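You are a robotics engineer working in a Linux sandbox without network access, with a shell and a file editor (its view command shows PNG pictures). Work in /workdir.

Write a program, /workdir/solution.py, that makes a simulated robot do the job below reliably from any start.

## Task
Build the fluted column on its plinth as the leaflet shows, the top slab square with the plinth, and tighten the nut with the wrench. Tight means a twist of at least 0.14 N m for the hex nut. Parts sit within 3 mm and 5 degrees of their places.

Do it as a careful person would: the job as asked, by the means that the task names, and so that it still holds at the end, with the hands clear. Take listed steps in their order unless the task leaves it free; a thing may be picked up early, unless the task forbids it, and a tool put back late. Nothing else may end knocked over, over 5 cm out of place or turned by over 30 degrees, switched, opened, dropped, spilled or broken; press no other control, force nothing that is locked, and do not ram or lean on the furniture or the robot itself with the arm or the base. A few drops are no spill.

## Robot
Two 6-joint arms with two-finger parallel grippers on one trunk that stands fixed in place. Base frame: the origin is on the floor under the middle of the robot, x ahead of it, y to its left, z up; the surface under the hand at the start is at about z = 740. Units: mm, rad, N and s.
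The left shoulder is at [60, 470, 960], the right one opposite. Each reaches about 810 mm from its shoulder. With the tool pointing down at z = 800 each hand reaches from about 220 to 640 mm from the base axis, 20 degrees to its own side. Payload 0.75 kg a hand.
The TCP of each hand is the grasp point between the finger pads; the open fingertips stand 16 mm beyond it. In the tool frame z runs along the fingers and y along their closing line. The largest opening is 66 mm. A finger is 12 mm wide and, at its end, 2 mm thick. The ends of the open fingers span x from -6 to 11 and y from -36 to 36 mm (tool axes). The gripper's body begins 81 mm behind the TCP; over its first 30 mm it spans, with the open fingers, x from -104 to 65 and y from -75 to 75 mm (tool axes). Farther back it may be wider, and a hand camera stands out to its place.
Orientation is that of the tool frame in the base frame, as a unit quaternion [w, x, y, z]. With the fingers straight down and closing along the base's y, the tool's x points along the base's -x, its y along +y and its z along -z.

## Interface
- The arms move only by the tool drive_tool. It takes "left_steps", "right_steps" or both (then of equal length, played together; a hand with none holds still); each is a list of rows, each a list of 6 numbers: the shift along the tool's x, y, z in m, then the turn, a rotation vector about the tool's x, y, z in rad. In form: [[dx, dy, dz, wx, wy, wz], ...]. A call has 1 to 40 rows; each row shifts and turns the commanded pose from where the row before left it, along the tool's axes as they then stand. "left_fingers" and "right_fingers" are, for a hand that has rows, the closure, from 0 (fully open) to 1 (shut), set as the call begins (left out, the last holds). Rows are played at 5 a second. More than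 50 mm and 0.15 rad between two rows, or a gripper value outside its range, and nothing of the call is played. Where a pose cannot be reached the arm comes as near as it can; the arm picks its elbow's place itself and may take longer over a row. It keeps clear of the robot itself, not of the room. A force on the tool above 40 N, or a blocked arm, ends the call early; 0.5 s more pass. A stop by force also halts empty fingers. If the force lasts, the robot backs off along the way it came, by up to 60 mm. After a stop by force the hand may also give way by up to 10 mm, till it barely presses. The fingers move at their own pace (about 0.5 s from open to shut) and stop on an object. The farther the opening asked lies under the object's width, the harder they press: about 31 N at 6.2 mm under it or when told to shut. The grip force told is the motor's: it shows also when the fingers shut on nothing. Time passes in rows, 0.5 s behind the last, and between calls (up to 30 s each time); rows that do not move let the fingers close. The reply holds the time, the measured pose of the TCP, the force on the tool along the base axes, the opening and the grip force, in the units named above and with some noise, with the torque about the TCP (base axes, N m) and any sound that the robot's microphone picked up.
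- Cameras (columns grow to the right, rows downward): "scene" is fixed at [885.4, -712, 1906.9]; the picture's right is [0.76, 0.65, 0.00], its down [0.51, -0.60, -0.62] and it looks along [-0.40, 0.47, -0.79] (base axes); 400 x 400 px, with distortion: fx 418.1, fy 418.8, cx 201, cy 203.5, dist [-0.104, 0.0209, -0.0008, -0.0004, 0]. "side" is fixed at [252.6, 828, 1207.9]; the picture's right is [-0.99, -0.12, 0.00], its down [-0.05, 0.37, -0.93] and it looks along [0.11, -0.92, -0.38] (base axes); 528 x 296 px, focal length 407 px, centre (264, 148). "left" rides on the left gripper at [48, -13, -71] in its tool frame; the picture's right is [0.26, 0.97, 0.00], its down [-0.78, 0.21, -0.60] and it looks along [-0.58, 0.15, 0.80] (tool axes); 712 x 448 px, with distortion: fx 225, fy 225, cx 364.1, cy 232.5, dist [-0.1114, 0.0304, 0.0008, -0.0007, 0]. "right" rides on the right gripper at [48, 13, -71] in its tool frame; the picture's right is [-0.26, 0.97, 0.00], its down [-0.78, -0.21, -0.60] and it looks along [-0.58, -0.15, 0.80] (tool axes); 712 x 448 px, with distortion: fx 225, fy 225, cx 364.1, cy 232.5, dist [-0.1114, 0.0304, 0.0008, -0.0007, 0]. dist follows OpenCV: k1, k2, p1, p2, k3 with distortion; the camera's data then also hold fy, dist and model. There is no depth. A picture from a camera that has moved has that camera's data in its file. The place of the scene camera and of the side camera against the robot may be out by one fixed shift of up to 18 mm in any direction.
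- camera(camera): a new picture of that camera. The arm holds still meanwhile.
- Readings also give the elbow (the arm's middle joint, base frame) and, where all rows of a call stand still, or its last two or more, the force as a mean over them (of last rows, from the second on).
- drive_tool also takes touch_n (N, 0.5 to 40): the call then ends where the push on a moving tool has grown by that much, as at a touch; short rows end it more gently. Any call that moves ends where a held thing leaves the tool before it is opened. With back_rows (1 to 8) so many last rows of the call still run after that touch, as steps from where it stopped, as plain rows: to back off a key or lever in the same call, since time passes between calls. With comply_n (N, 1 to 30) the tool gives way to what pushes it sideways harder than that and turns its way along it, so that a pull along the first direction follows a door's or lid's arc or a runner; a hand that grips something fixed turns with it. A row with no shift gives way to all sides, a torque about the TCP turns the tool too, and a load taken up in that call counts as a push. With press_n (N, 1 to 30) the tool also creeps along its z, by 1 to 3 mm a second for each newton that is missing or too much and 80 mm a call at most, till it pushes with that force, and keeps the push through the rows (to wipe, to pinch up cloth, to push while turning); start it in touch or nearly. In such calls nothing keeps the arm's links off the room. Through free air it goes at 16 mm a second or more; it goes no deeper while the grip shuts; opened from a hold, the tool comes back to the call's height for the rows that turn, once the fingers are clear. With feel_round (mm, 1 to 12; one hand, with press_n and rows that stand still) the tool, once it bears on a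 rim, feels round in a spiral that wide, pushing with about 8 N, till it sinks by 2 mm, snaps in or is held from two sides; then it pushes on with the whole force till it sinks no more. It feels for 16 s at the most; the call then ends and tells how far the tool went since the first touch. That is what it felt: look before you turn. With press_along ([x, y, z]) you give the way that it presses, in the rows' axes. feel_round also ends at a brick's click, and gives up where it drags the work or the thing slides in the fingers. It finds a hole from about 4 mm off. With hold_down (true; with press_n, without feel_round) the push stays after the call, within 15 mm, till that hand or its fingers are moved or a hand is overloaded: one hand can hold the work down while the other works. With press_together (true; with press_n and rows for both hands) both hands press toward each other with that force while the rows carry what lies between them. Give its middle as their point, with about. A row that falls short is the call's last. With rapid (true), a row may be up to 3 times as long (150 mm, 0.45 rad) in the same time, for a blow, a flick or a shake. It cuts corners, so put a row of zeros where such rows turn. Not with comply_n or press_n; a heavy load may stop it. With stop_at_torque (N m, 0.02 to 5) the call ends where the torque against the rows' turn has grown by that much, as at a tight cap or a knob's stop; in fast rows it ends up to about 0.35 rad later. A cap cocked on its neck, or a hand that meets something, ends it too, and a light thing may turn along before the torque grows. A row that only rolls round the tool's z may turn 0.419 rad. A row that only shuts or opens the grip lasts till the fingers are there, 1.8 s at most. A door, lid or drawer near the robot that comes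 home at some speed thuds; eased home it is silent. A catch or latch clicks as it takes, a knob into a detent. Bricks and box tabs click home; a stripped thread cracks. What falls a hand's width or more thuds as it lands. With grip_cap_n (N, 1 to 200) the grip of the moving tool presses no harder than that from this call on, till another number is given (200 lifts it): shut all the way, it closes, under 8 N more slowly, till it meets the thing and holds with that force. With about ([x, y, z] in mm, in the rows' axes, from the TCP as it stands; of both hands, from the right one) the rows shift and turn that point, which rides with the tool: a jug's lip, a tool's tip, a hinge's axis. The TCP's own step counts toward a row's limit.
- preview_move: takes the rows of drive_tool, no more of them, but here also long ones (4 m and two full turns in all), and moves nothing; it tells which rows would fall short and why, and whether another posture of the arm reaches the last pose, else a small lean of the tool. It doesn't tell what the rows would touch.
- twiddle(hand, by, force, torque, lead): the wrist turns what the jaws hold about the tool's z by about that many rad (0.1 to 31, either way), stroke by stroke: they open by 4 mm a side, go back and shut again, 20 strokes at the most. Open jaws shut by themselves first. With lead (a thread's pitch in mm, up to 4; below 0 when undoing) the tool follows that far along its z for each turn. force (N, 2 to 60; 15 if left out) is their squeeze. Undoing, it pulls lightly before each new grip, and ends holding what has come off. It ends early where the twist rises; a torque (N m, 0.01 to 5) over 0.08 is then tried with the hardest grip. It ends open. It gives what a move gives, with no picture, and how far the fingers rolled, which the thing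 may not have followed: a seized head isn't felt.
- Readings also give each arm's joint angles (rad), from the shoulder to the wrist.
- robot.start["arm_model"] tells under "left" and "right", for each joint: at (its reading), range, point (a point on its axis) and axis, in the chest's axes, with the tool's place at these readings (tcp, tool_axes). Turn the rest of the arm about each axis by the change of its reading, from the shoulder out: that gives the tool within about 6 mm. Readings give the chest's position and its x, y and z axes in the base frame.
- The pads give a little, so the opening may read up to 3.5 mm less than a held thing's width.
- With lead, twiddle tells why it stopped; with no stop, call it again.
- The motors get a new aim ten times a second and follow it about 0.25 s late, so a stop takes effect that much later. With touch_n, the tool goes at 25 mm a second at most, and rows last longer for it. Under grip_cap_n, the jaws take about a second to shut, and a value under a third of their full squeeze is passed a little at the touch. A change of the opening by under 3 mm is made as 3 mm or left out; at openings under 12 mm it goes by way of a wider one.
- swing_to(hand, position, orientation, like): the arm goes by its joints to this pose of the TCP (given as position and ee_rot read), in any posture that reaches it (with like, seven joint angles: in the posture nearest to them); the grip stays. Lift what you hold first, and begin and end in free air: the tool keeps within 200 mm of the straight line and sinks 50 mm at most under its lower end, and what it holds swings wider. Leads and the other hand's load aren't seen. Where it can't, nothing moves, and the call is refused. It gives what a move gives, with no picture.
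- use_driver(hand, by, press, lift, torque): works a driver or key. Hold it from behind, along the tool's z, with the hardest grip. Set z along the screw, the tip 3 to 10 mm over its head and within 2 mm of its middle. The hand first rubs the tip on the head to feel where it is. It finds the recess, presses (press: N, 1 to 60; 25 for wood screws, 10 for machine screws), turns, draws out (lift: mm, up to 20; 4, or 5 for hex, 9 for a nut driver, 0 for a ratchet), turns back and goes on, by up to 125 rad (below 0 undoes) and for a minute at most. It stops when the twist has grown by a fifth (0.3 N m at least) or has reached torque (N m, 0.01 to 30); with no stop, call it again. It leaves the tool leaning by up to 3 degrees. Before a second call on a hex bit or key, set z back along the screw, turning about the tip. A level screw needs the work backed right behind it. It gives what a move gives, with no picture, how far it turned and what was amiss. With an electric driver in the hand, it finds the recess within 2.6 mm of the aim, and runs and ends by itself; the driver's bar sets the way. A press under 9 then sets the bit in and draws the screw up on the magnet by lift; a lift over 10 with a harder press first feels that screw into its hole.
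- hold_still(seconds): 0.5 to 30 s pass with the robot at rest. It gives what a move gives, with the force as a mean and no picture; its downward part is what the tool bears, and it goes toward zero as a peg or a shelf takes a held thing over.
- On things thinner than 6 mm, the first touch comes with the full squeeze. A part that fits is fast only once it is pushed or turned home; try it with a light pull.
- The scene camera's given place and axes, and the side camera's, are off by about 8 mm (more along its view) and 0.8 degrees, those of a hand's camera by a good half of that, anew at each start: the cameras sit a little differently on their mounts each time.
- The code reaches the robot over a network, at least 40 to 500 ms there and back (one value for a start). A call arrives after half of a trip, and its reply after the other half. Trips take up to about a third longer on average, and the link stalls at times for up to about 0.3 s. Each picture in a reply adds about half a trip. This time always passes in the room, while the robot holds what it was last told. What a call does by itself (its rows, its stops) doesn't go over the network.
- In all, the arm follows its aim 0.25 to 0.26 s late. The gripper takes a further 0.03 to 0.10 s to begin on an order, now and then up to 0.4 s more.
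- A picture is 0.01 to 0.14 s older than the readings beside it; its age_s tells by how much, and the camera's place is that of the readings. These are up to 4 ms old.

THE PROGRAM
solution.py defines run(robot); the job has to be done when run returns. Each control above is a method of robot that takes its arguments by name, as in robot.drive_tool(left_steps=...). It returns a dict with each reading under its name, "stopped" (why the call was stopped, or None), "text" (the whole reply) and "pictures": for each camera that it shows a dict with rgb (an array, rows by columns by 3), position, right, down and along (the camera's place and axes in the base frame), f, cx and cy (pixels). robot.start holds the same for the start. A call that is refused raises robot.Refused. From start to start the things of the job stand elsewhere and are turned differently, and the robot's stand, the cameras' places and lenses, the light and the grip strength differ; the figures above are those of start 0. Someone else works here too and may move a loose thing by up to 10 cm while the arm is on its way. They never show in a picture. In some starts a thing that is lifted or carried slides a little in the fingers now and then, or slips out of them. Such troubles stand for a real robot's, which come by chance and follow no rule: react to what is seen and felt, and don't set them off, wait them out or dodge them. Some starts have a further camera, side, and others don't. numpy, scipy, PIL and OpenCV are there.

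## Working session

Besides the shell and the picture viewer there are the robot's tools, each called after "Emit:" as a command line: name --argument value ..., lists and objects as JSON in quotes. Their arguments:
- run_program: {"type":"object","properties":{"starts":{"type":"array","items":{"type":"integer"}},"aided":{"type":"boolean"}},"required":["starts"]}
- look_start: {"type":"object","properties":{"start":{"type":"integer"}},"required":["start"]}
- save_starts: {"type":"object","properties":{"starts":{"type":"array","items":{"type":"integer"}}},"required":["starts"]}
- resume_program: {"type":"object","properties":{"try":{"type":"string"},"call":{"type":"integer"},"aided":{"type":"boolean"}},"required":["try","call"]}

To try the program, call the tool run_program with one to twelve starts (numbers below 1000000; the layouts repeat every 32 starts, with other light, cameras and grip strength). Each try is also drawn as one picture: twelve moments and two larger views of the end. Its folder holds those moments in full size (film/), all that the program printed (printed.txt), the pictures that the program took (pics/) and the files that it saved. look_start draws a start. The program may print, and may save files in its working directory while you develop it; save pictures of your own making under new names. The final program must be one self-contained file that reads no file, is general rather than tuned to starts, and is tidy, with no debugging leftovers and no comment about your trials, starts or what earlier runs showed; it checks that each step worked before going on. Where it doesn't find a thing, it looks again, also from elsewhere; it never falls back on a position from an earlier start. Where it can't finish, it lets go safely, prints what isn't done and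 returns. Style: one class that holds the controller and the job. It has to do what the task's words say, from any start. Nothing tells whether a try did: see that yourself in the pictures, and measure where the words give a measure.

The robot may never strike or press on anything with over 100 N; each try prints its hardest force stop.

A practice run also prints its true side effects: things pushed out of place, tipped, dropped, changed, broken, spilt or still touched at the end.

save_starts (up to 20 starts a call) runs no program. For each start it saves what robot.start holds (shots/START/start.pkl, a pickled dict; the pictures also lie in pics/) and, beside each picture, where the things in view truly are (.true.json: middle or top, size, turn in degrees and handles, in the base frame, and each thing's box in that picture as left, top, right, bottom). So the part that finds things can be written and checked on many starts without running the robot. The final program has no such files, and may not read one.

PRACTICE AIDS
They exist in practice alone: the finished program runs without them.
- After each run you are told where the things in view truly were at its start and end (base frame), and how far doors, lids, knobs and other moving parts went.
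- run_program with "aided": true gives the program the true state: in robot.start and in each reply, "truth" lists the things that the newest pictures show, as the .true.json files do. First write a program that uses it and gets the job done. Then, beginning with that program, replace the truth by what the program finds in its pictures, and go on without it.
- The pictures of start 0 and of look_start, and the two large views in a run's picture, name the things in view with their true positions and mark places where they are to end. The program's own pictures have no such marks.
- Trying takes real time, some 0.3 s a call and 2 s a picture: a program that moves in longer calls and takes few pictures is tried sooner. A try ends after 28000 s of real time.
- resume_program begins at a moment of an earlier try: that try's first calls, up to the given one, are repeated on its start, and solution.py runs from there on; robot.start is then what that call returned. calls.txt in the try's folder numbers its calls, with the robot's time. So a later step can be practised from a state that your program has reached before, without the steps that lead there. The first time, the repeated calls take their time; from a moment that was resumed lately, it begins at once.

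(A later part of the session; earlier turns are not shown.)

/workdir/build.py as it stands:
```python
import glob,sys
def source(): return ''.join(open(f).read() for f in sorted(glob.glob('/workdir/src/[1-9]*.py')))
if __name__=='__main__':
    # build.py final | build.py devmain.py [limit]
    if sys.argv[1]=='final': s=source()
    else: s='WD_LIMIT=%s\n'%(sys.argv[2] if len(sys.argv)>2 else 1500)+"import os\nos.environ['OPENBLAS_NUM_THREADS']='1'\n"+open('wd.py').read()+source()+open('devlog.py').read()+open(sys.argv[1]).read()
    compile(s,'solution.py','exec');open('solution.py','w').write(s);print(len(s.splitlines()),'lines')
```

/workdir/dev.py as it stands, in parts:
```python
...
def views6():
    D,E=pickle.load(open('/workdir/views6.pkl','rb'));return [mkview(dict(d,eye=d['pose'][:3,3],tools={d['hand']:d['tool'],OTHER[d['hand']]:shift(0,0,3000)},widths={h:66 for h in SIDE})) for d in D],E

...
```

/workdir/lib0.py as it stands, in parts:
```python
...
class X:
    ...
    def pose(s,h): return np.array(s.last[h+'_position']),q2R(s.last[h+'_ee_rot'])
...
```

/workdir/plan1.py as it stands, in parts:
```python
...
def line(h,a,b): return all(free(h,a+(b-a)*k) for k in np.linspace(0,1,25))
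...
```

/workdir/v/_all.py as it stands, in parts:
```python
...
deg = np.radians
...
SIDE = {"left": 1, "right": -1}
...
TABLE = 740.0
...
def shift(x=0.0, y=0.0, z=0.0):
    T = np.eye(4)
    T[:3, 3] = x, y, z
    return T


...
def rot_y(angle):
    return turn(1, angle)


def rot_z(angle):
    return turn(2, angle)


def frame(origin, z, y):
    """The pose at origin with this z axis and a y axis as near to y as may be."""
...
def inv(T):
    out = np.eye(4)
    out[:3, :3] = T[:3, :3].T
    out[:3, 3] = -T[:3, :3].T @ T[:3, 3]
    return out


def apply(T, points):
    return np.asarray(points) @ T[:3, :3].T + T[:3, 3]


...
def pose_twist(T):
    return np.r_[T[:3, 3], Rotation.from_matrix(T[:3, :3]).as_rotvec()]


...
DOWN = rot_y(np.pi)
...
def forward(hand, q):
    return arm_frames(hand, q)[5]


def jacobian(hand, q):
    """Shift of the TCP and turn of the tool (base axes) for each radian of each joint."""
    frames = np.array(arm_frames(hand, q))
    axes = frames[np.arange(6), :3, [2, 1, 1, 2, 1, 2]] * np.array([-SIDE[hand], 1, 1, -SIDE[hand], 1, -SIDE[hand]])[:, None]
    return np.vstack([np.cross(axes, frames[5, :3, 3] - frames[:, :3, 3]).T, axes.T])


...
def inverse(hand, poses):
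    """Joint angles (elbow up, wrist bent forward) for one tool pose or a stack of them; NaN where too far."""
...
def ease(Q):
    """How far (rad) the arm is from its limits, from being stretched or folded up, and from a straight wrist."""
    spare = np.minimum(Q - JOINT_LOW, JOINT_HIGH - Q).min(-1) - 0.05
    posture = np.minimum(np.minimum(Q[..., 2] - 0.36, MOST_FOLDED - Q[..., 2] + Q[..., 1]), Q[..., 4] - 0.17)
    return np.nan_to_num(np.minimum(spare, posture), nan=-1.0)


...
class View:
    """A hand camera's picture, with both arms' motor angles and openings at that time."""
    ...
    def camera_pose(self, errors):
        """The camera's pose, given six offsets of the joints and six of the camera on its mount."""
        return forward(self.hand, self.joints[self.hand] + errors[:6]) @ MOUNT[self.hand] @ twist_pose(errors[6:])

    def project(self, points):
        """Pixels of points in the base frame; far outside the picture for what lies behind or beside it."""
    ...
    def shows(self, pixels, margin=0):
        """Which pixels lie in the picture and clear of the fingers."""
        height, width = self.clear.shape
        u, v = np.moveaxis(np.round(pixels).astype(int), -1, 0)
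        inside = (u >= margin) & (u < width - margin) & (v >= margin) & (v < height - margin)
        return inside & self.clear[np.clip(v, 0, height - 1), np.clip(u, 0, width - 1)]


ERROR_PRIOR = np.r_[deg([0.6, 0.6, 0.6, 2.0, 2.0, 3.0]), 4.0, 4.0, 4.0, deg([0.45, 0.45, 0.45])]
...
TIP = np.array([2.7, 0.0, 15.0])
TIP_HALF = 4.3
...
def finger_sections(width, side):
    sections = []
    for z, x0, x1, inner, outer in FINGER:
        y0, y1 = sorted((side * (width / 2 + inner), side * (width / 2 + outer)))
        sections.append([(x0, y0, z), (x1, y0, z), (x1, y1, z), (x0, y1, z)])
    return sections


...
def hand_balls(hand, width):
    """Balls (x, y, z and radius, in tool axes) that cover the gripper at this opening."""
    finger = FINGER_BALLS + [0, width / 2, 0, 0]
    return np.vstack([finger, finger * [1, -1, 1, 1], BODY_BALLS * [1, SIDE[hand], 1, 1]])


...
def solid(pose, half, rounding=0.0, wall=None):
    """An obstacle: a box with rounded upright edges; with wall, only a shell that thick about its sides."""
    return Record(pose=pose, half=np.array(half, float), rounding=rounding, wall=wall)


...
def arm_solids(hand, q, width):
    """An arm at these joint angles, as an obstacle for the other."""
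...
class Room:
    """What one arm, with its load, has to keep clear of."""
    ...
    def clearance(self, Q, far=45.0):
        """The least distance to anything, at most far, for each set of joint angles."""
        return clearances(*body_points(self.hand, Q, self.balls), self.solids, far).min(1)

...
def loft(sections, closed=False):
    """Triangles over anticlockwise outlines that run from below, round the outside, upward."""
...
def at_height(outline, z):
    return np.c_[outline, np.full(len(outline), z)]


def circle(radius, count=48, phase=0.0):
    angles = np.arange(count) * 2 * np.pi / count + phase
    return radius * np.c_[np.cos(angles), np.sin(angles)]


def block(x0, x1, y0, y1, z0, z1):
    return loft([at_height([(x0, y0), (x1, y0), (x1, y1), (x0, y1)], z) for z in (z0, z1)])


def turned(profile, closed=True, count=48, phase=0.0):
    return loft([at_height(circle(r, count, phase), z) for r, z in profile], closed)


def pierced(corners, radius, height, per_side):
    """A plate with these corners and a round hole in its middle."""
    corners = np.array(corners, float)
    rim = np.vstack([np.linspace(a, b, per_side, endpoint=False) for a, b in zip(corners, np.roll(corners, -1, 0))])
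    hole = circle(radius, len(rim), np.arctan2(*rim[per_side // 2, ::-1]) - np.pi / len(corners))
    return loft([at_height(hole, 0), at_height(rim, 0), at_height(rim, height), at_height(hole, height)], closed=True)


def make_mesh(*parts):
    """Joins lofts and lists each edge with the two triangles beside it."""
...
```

View /workdir/v/b.png

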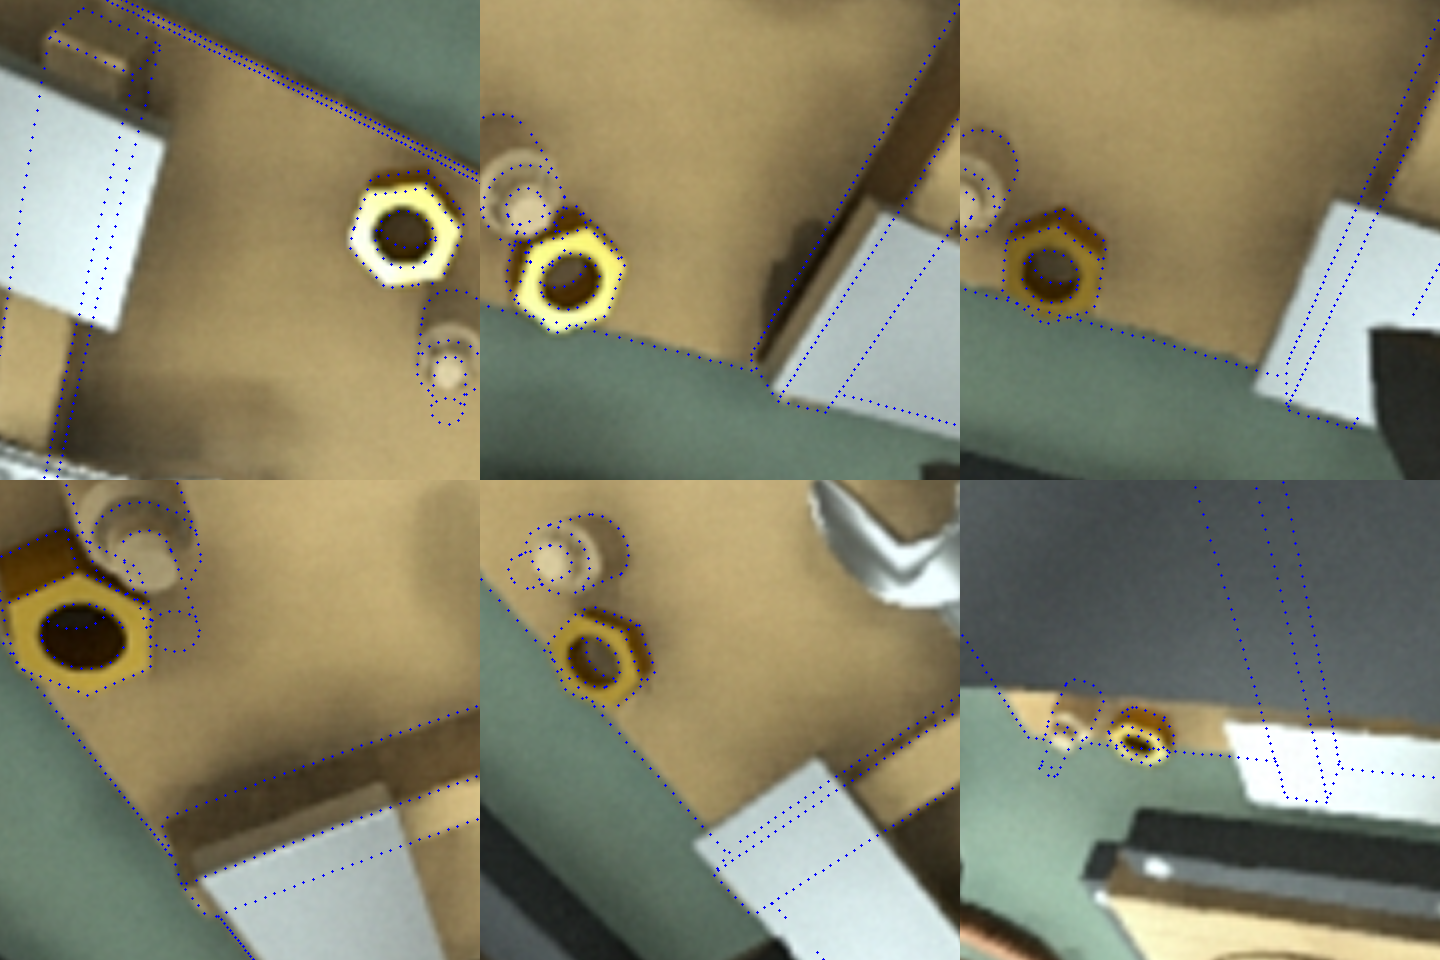

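```bash
cd /workdir && sed -i 's/    D,E=pickle.load(open(.\/workdir\/views6.pkl.,.rb.));/    D,E=pickle.load(open("\/workdir\/views6.pkl","rb"));[d.pop("tones",0) for d in D];/' dev.py && python3 t11.py
```

```text
vol [np.float64(2258.6700000000005), np.float64(6768.4800000000005), np.float64(1566.3453410877312)]
score 0.45 x=236.13(0.0) y=-32.37(0.1) z=755.06(0.2) yaw=-76.71(0.4) hh=5.69(0.2) h0=2.42(0.2) h1=4.43(0.2) r0=1.16(0.3) r1=7.34(0.2) jaw=6.49(0.1) thr=7.93(0.1) ang=166.41(0.5) off=3.18(0.1) L=151.26(0.1) ro=10.16(0.1) ri=6.70(0.1) w0=9.13(0.1) w1=6.89(0.0) w2=5.52(0.1)
```

View /workdir/v/b.png

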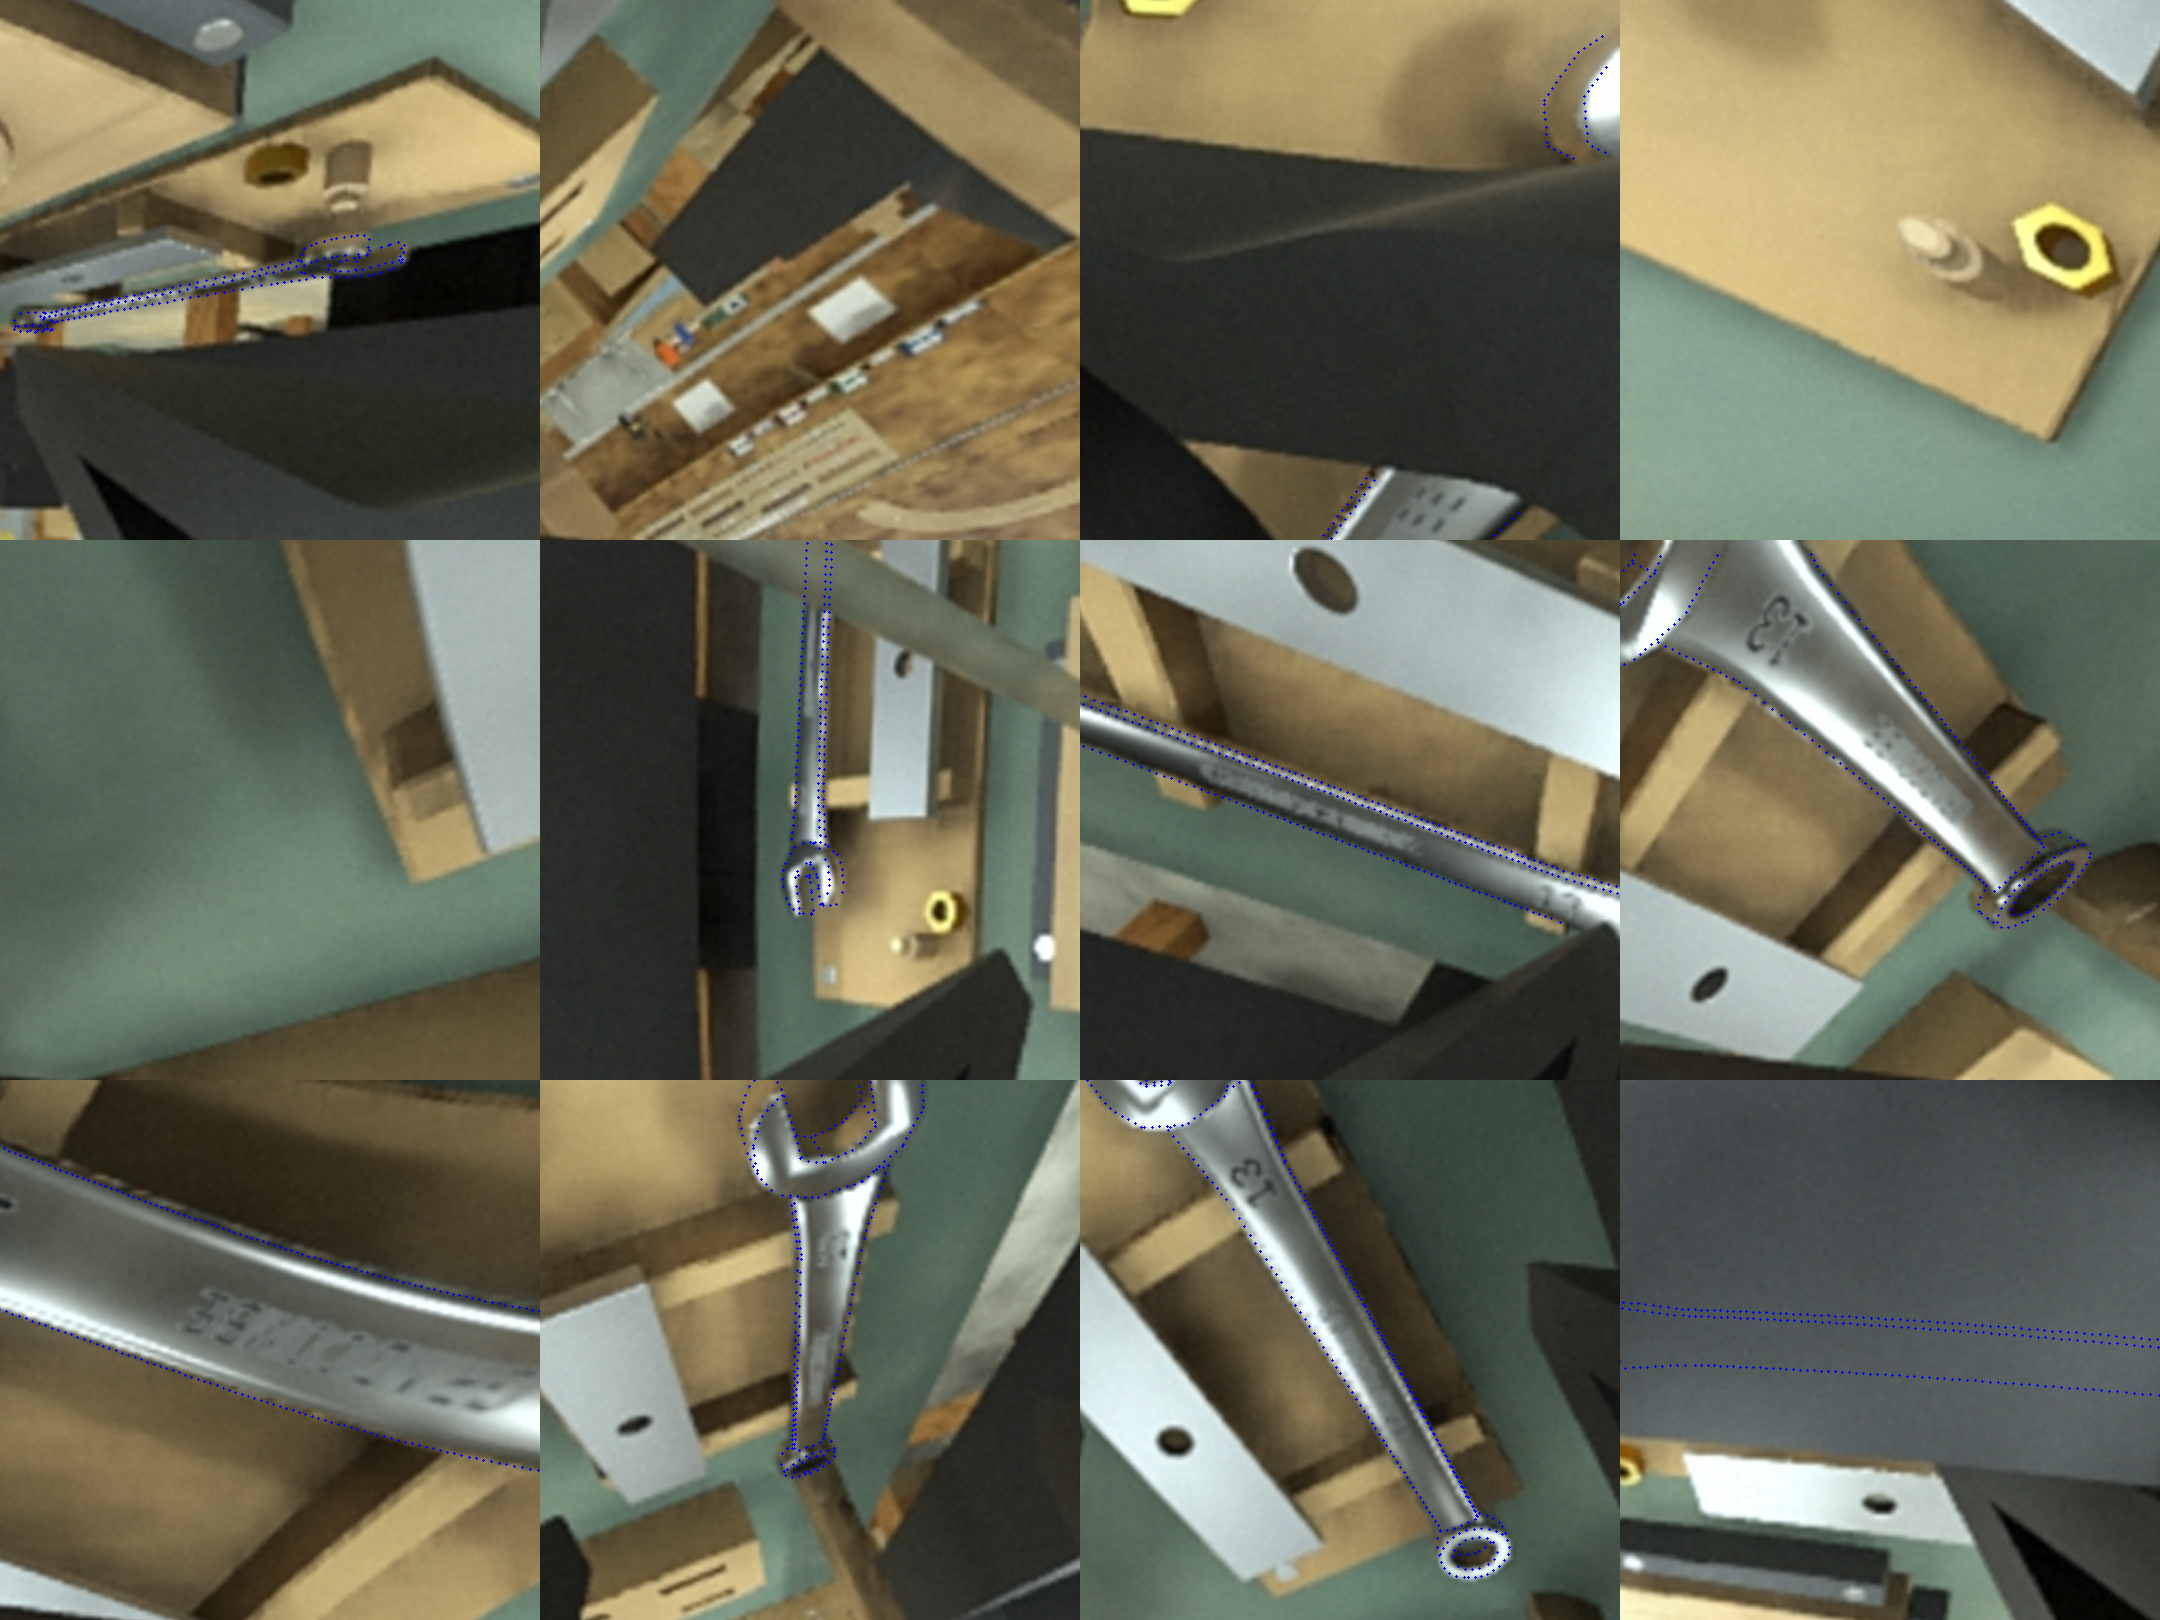

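```bash
cd /workdir && cat > src/30_parts.py <<'E'


# ---------------------------------------------------------------- the parts

@functools.lru_cache(maxsize=None)
def hand_mesh(width):
    return make_mesh(*[loft(finger_sections(width, side)) for side in (-1, 1)], block(-24, 24, -75, 75, -110, -75),
                     block(-35, 35, -35, 35, -220, -110))


def placed(part, pose):
    return apply(pose, part[0]), part[1]


def bulge(reach, radius):
    return [(reach - radius * (1 - np.cos(a)), radius * (1 + np.sin(a))) for a in np.linspace(-np.pi / 2, np.pi / 2, 9)]


STAVE_LENGTH, COLLAR, STAVE_HALF = 162.0, 125.3, 6.3
SHAFT_OUTLINE = np.array([(0, 11.4), (0, -11.4), (9.7, -15.6), (11.3, -10.6), (12.3, -5.3), (12.6, 0), (12.3, 5.3),
                          (11.3, 10.6), (9.7, 15.6)]) - [STAVE_HALF, 0]
TENON_OUTLINE = np.array([(0, 11.4), (0, -11.4), (7, -14.4), (8.45, -9.8), (9.35, -4.9), (9.65, 0), (9.35, 4.9),
                          (8.45, 9.8), (7, 14.4)]) - [STAVE_HALF, 0]
PLINTH_TOP, STEP_TOP, BOSS_TOP, ROD_TOP, SLOT_RADIUS = 22.0, 26.0, 46.0, 209.5, 35.3
NUT_HEIGHT, NUT_HALF, HEAD_HEIGHT = 6.5, 6.5, 5.8
HANDLE = rot_z(deg(166.2)) @ shift(y=2.9)
BOARD, BOARD_TOP, RAIL_TOP, PEG = shift(-155, 22.5), 5.0, 17.0, shift(-130, -45)


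def spanner_mesh():
    """The origin is where the nut sits in the open jaw, whose mouth faces along x."""
    outer = [(8.8, 7.5), (7.2, 10.5), (2.9, 13.1), (-3.3, 13.9), (-9.5, 12.2), (-15, 5.8), (-16.5, -3), (-12.5, -10.8),
             (-6.3, -14.8), (0.4, -14.7), (5.8, -11.9), (9.4, -7.6)]
    inner = [(9, 6.6), (6, 6.6), (2, 6.6), (-2, 6.6), (-4.8, 6.6), (-7.9, 2.8), (-7.9, -2.8), (-5.2, -6.6), (-3, -6.6),
             (1, -6.6), (6, -6.6), (9.4, -6.6)]
    head = loft([[(*i, 0), (*i, HEAD_HEIGHT), (*o, HEAD_HEIGHT), (*o, 0)] for i, o in zip(inner, outer)])
    handle = loft([[(x, -w, 2.2), (x, w, 2.2), (x, w, 4.6), (x, -w, 4.6)] for x, w in ((15, 9), (33, 6.9), (142, 5.6))])
    eye = turned([(6.7, 1), (10.2, 1), (10.2, 7.4), (6.7, 7.4)], count=20)
    return make_mesh(head, placed(handle, HANDLE), placed(eye, HANDLE @ shift(151.8)))


def plinth_mesh():
    corner = 1 / np.cos(np.pi / 8)
    boss = turned([(28.4 * corner, STEP_TOP), (28.4 * corner, 41), (26.2 * corner, BOSS_TOP - 0.6)], False, 8, np.pi / 8)
    rod = turned([(3.7, BOSS_TOP), (3.7, 192.9), (4, 193), (4, ROD_TOP - 1), (3, ROD_TOP)], False, 16)
    strips = [placed(block(60.5, 74.7, -52, 52, 0, 14), rot_z(k * np.pi / 2)) for k in range(4)]
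    return make_mesh(block(-60.2, 60.2, -60.2, 60.2, 0, PLINTH_TOP), turned([(41.2, PLINTH_TOP), (41.2, STEP_TOP)], False),
                     boss, rod, *strips)


def grasp(point, closing, lean, flip, width, cost=0.0, down=(0, 0, -1)):
    """A hold with the fingertips' lowest corner level with this point, the tool leaning about the closing line."""
    tool = frame(point, down, np.multiply(closing, flip)) @ shift(z=-TIP_HALF * abs(np.sin(lean))) @ rot_y(lean) @ shift(*-TIP)
    return Record(tool=tool, width=width, lean=lean, cost=cost + 0.6 * lean ** 2)


def grasps(point, closing, width, steepest, step=10, cost=0.0, down=(0, 0, -1)):
    return [grasp(point, closing, deg(lean), flip, width, cost, down)
            for lean in np.arange(-steepest, steepest + 1, step) for flip in (-1, 1)]


def wall_grasps(inner, outer, level, count):
    return [hold for x, y in circle(1.0, count)
            for hold in grasps((x * (inner + outer) / 2, y * (inner + outer) / 2, level), (x, y, 0), outer - inner, 50)]


def ring_kind(name, mesh, inner, outer, height, holds, rounding=None, turns=0):
    rim = circle((inner + outer) / 2, 20)
    balls = np.c_[at_height(rim, height / 2), np.full(20, np.hypot(outer - inner, height) / 2)]
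    body = solid(shift(z=height / 2), (outer, outer, height / 2), outer if rounding is None else rounding, outer - inner)
    return Record(name=name, mesh=mesh, solids=[body], balls=balls, grasps=holds, height=height, turns=turns,
                  inner=inner, outer=outer)


# turns: how many times a part looks the same in one turn about its z; 0 for round ones.
BASE_RING = ring_kind("base ring", make_mesh(turned([(42.3, 0), *bulge(57.8, 7.7), (49.2, 15.5), (49.2, 19.6), (42.3, 19.6)])),
                      42.3, 57.8, 20.0, wall_grasps(42.3, 57.8, 5.5, 16))
NECK_RING = ring_kind("neck ring", make_mesh(turned([(39.4, 0), *bulge(49.4, 4.7), (39.4, 9.4)])),
                      39.4, 49.4, 10.0, wall_grasps(39.4, 49.4, 3.5, 16))
FLARED_RING = ring_kind("flared ring", make_mesh(turned([(39.3, 0), (45.5, 0), (55, 13.5), (55, 15.8), (39.3, 15.8)])),
                        39.3, 55.0, 16.0, wall_grasps(39.3, 55, 10, 16))
SLAB = ring_kind("top slab", make_mesh(pierced(circle(57.2 * np.sqrt(2), 4, -np.pi / 4), 39.3, 14, 12)),
                 39.3, 57.2, 14.0, wall_grasps(39.3, 57.2, 7, 4), rounding=0.0, turns=4)
SLAB.balls = np.vstack([SLAB.balls, np.c_[circle(66, 4, np.pi / 4), [7] * 4, [16] * 4]])
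STAVE = Record(
    name="stave", height=STAVE_LENGTH, turns=1,
    mesh=make_mesh(loft([at_height(SHAFT_OUTLINE, 0), at_height(SHAFT_OUTLINE, COLLAR),
                         at_height(TENON_OUTLINE, COLLAR + 0.2), at_height(TENON_OUTLINE, STAVE_LENGTH)])),
    solids=[solid(shift(z=COLLAR / 2), (STAVE_HALF, 14.8, COLLAR / 2), 3), solid(shift(-1.5, 0, 143.6), (4.8, 12.8, 18.4), 1)],
    balls=np.array([(0, y, z, 9) for y in (-7, 7) for z in np.linspace(8, 154, 8)], float),
    grasps=grasps((-1.5, 0, 150), (1, 0, 0), 9.6, 80) + grasps((0.7, 0, 142), (0, 1, 0), 28.8, 90, cost=1.5))
STRAP = Record(
    name="strap", height=5.0, turns=2, mesh=make_mesh(pierced([(52, -14), (52, 14), (-52, 14), (-52, -14)], 4.3, 4.8, 4)),
    solids=[solid(shift(z=2.5), (52, 14, 2.5))],
    balls=np.array([(x, y, 2.5, 7.5) for x in np.linspace(-45, 45, 6) for y in (-7, 7)]),
    grasps=grasps((0, 0, 0.6), (0, 1, 0), 28.0, 50))
NUT = Record(
    name="nut", height=NUT_HEIGHT, turns=6, solids=[solid(shift(z=3.2), (7, 7, 3.2), 7)], balls=np.array([(0, 0, 3.2, 7.0)]),
    mesh=make_mesh(pierced(circle(NUT_HALF / np.cos(np.pi / 6), 6, -np.pi / 6), 4, NUT_HEIGHT - 0.2, 4)),
    grasps=[hold for x, y in circle(1.0, 6)[:3] for hold in grasps((0, 0, 1.0), (x, y, 0), 2 * NUT_HALF, 50)])
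SPANNER = Record(
    name="spanner", height=HEAD_HEIGHT, turns=1, mesh=spanner_mesh(),
    solids=[solid(shift(-3.5, 0, 3), (13.5, 14.5, 3), 13), solid(HANDLE @ shift(88, 0, 3.5), (74, 7, 3))],
    balls=np.c_[apply(HANDLE, [(x, 0, 3.5) for x in np.linspace(0, 152, 9)]), [15, 10, 8, 8, 8, 8, 8, 8, 11]],
    grasps=grasps(apply(HANDLE, (72, 0, -1.5)), HANDLE[:3, 1], 12.5, 50))
PLINTH = Record(
    name="plinth", turns=4, mesh=plinth_mesh(),
    solids=[solid(shift(z=7), (75, 75, 7), 25), solid(shift(z=PLINTH_TOP / 2), (60, 60, PLINTH_TOP / 2)),
            solid(shift(z=BOSS_TOP / 2), (28.4, 28.4, BOSS_TOP / 2), 22), solid(shift(z=ROD_TOP / 2), (4, 4, ROD_TOP / 2), 4)])
HOLDERS = [solid(BOARD, (45, 92.5, BOARD_TOP)), solid(PEG, (4.7, 4.7, 18.5), 4.7), solid(PEG, (2.2, 2.2, 23), 2.2),
           solid(shift(-155, 10), (42.5, 5, RAIL_TOP)), solid(shift(-155, 90), (42.5, 5, RAIL_TOP))]
FURNITURE = [solid(shift(450, 0, TABLE - 50), (900, 1100, 50)), solid(shift(-50, 0, 790), (245, 700, 48))]
E
cat > t12.py <<'E'
from dev import *
V,E=views6();v0=V[0]
rng=np.random.default_rng(0)
Z={h:np.zeros(12) for h in SIDE};Z1={h:np.full(12,1e-9) for h in SIDE}
pic=dict(rgb=v0.rgb,f=225,cx=364,cy=232,dist=v0.dist)
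def tool(h,c):
    x,y,z,az,lean,roll=c;s=SIDE[h]
    return shift(x,y*s,z)@rot_z(deg(az)*s)@rot_y(deg(-lean))@rot_z(deg(roll)*s)@DOWN
S=[solid(shift(450,0,850),(900,1100,110)),solid(shift(800,0,850),(230,1100,165))]
X,Y=np.meshgrid(np.arange(205,790,35),np.arange(-560,640,40));P0=np.c_[X.ravel(),Y.ravel(),X.ravel()*0+745]
P0=P0[(P0[:,0]<680)|(P0[:,1]>-200)];P1=P0[P0[:,1]>-200]+[0,0,155];P=np.vstack([P0,P1])
plat=np.array([195,838])
C=[];mask={}
for h in SIDE:
    q={k:np.array([.9,.27,1.37,0,1.5,.9]) for k in SIDE};mask[h]=View(h,pic,q,{k:66 for k in SIDE},Z1)
while len(C)<1500:
    c=[round(rng.uniform(250,680),-1),round(rng.uniform(-60,620),-1),round(rng.uniform(990,1110),-1),round(rng.uniform(-180,180)/15)*15,round(rng.uniform(0,65)/5)*5,round(rng.uniform(-180,180)/15)*15]
    q=inverse('left',tool('left',c))
    if ease(q)<0.12 or abs(q[3])>1.6 or q[2]>2.2 or abs(q[5])>2.8 or q[4]<0.45: continue
    if Room('left',hand_balls('left',66),S+arm_solids('right',inverse('right',tool('right',(330,400,1100,0,20,0))),66)).clearance(q)[0]<35: continue
    cov=[];J=[]
    for h in SIDE:
        v=mask[h];v.joints={h:q};v.pose=v.camera_pose(np.zeros(12));v.eye=v.pose[:3,3]
        d=P-v.eye;r=np.linalg.norm(d,axis=1);u=v.project(P)
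        ok=v.shows(u,8)&((v.eye[2]+d[:,2]*np.clip((195-v.eye[0])/d[:,0],0,1)>838)|(v.eye[0]>195))
        w=ok*np.minimum((380/r)**2,1.5)*np.clip(-d[:,2]/r,0,1)**.5
        cov.append(w[:,None]*np.c_[np.ones(len(P)),d[:,:2]/r[:,None]])
        J.append(np.array([pose_twist(inv(v.pose)@v.camera_pose(e*1e-3))*1e3 for e in np.diag(ERROR_PRIOR)]).T)
        G=np.zeros((6,7));R=v.pose[:3,:3].T;G[:3,:3]=R;G[3:,3:6]=R;G[:3,3:6]=R@np.cross(np.eye(3),v.eye).T;G[:3,6]=R@v.eye
        M=np.zeros((6,31));k=list(SIDE).index(h);M[:,12*k:12*k+12]=J[-1];M[:,24:]=G;M*=np.array([1/.6]*3+[1/deg(.04)]*3)[:,None];J[-1]=M.T@M
    if cov[0][:,0].sum()<40: continue
    C.append((c,q,cov[0]+cov[1],J[0]+J[1],(cov[0][:,0]>.1)*1+(cov[1][:,0]>.1)))
# working poses
W=[]
for h in SIDE:
    for c in[(450,0,900,-45,30,0),(450,0,900,-45,30,180),(450,40,900,0,35,0),(400,200,890,0,0,90),(400,200,890,0,0,-90),(300,300,760,0,0,0)]:
        q=inverse(h,tool(h,c));M=np.zeros((6,31));k=list(SIDE).index(h);M[:,12*k:12*k+6]=jacobian(h,q)*ERROR_PRIOR[:6];M[3:]*=100;W.append(M)
W=np.vstack(W);WW=W.T@W/12
def val(sel,pr=False):
    cov=sum(C[i][2] for i in sel);N=sum(C[i][3] for i in sel)+np.diag([1]*24+[1e-6]*7);n=sum(C[i][4] for i in sel)
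    e=np.sqrt(np.sum(np.linalg.inv(N)*WW))
    div=cov[:,0]-np.linalg.norm(cov[:,1:],axis=1)
    bad=np.mean(1/(0.3+div))+np.mean(1/(0.5+n))*2
    if pr: print('tcp',e,'bad',bad,'n min',np.percentile(n,[0,2,10,50]),'w',np.percentile(cov[:,0],[0,2,10,50]))
    return bad+0.8*e
sel=list(range(10))
for it in range(3):
    for k in range(len(sel)):
        sel[k]=min(range(len(C)),key=lambda i:val(sel[:k]+[i]+sel[k+1:]))
    val(sel,True)
best=min((list(p) for p in (rng.permutation(sel) for _ in range(30000))),key=lambda p:sum((np.abs(C[a][1]-C[b][1])*[600,550,400,300,300,300]).max() for a,b in zip(p,p[1:])))
for i in best: print(tuple(int(x) for x in C[i][0]),C[i][1])
E
time python3 t12.py
```

```text
tcp 0.8989353006434347 bad 0.4430926292939741 n min [ 3.  4.  7. 12.] w [1.24 2.48 3.92 5.47]
tcp 0.8987008433811744 bad 0.43512983327316135 n min [ 4.  5.  7. 11.] w [2.03 3.17 3.9  5.28]
tcp 0.8995151084742421 bad 0.43373723405910314 n min [ 4.  5.  7. 11.] w [2.03 2.96 3.77 5.3 ]
(550, 230, 1080, -90, 60, -150) [0.14 0.5  1.13 1.05 1.43 2.12]
(580, 480, 1080, -60, 30, -135) [-0.2   0.45  0.96  0.49  1.56  2.71]
(580, 480, 1080, -60, 30, -135) [-0.2   0.45  0.96  0.49  1.56  2.71]
(390, 590, 1110, -30, 45, -165) [-0.74 -0.25  1.87  0.77  1.32  2.02]
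(630, 190, 1080, -45, 35, 135) [0.39 0.74 0.49 0.23 1.35 1.97]
(260, -40, 1080, 15, 60, -165) [ 1.51  0.83  0.53 -1.08  1.85 -1.39]
(300, 100, 1100, -45, 50, -165) [ 1.1  -0.21  1.91 -0.41  0.64 -2.33]
(260, 410, 1080, 60, 30, -165) [ 0.77 -0.5   2.06 -0.51  1.7  -1.09]
(270, 450, 1080, 165, 0, 120) [ 0.09 -0.49  1.97  0.    1.66 -1.21]
(530, 600, 1070, -60, 10, -60) [-0.34  0.46  0.89  0.17  1.75 -2.4 ]
real	0m15.304s
user	0m14.581s
sys	0m0.408s
```

```bash
cd /workdir && python3 - <<'E'
s=open('t12.py').read()
s=s.replace("M[3:]*=100;W.append(M)","p=forward(h,q)[:3,3];M[:3,24:27]=np.eye(3);M[3:,27:30]=np.eye(3);M[:3,27:30]=np.cross(np.eye(3),p).T;M[:3,30]=p;M[3:]*=100;W.append(M)")
s=s.replace("return bad+0.8*e","return bad+0.5*e+sum(np.exp(-np.abs(C[a][1]-C[b][1]).sum()*2)*.05 for a,b in itertools.combinations(sel,2))")
s=s.replace("len(C)<1500","len(C)<2500")
open('t12.py','w').write(s)
E
time python3 t12.py
```

```text
tcp 0.9059332489406383 bad 0.4382471939366578 n min [ 3.  5.  7. 12.] w [1.34 2.73 3.69 5.27]
tcp 0.908512263667576 bad 0.4335996078587496 n min [ 3.  5.  7. 12.] w [1.28 2.87 3.78 5.52]
tcp 0.908512263667576 bad 0.4335996078587496 n min [ 3.  5.  7. 12.] w [1.28 2.87 3.78 5.52]
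(260, 570, 1050, -75, 35, 75) [-0.89 -0.28  2.02  0.49  1.76 -0.89]
(460, 520, 1110, 120, 0, 135) [-0.12  0.17  1.18  0.    1.79 -1.96]
(370, 440, 1070, 90, 15, -180) [ 0.26 -0.13  1.71 -0.25  1.63 -1.32]
(520, 80, 1080, -90, 50, 0) [ 0.48  0.6   0.85  0.79  1.29 -1.16]
(260, 160, 1080, -15, 55, 180) [ 1.42 -0.26  2.07 -1.    1.1  -1.61]
(250, 70, 1060, -15, 5, 15) [ 1.16  0.25  1.24 -0.07  1.59  1.15]
(620, 220, 1070, -45, 30, 180) [0.35 0.67 0.61 0.22 1.38 2.72]
(580, 480, 1080, -60, 30, -135) [-0.2   0.45  0.96  0.49  1.56  2.71]
(550, 480, 1080, -75, 65, 180) [-0.4   0.45  1.26  1.12  1.63  1.39]
(390, 350, 1110, -30, 40, 180) [ 0.25 -0.44  1.99  0.22  0.92  2.8 ]
real	0m33.403s
user	0m32.733s
sys	0m0.363s
```

```bash
cd /workdir && head -20 runs/007_start0/calls.txt; ls runs/007_start0; grep -n "camera\|preview" runs/007_start0/calls.txt | head -5; head -c 1500 runs/007_start0/printed.txt
```

```text
1 1.5 s drive_tool
2 3.2 s swing_to
3 4.2 s swing_to
4 5.9 s drive_tool
5 7.5 s swing_to
6 8.5 s swing_to
7 8.8 s preview_move
8 9.1 s preview_move
9 16.6 s drive_tool
10 17.8 s drive_tool
11 19.0 s drive_tool
12 20.2 s drive_tool
13 21.4 s drive_tool
14 21.7 s camera
15 30.8 s drive_tool
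16 32.6 s drive_tool
17 33.8 s drive_tool
18 34.1 s camera
19 39.0 s drive_tool
20 40.2 s drive_tool
calls.txt
film
film.png
pics
printed.txt
solution.py
views.pkl
7:7 8.8 s preview_move
8:8 9.1 s preview_move
14:14 21.7 s camera
18:18 34.1 s camera
22:22 41.7 s camera
anchor 1.7000000000000002 [ 0.27  1.61 -0.19 -0.08  0.14  0.16] []
again 2.7 [ 0.21  1.58 -0.06 -0.06  0.16  0.07]
anchor 1.5999999999999996 [ 0.28  1.62 -0.27  0.02  0.1   0.6 ] []
again 2.5999999999999996 [ 0.19  1.49 -0.   -0.03  0.05  0.5 ]
{'stopped': None, 'text': 'every row is in reach', 'every row is in reach': '', 'truth': [{'name': 'fluted stave', 'centre': [342.0, 331.0, 821.0], 'size': [13.0, 32.0, 162.0], 'yaw': -73.0, 'tilt': 0, 'foot_top_z': [740.0, 902.0]}, {'name': 'fluted stave', 'centre': [689.0, 142.0, 821.0], 'size': [13.0, 32.0, 162.0], 'yaw': -128.0, 'tilt': 0, 'foot_top_z': [740.0, 902.0]}, {'name': 'fluted stave', 'centre': [610.0, 189.0, 821.0], 'size': [13.0, 32.0, 162.0], 'yaw': -12.0, 'tilt': 0, 'foot_top_z': [740.0, 902.0]}, {'name': 'fluted stave', 'centre': [578.0, 0.0, 821.0], 'size': [13.0, 32.0, 162.0], 'yaw': -69.0, 'tilt': 0, 'foot_top_z': [740.0, 902.0]}, {'name': 'fluted stave', 'centre': [394.0, 120.0, 821.0], 'size': [13.0, 32.0, 162.0], 'yaw': 58.0, 'tilt': 0, 'foot_top_z': [740.0, 902.0]}, {'name': 'fluted stave', 'centre': [589.0, 57.0, 821.0], 'size': [13.0, 32.0, 162.0], 'yaw': -12.0, 'tilt': 0, 'foot_top_z': [740.0, 902.0]}, {'name': 'fluted stave', 'centre': [524.0, 129.0, 821.0], 'size': [13.0, 32.0, 162.0], 'yaw': 25.0, 'tilt': 0, 'foot_top_z': [740.0, 902.0]}, {'name': 'fluted stave', 'centre': [222.0, 185.0, 821.0], 'size': [13.0, 32.0, 162.0], 'yaw': -141.0, 'tilt': 0, 'foot_top_z': [740.0, 902.0]}, {'name': 'base ring', 'c
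```

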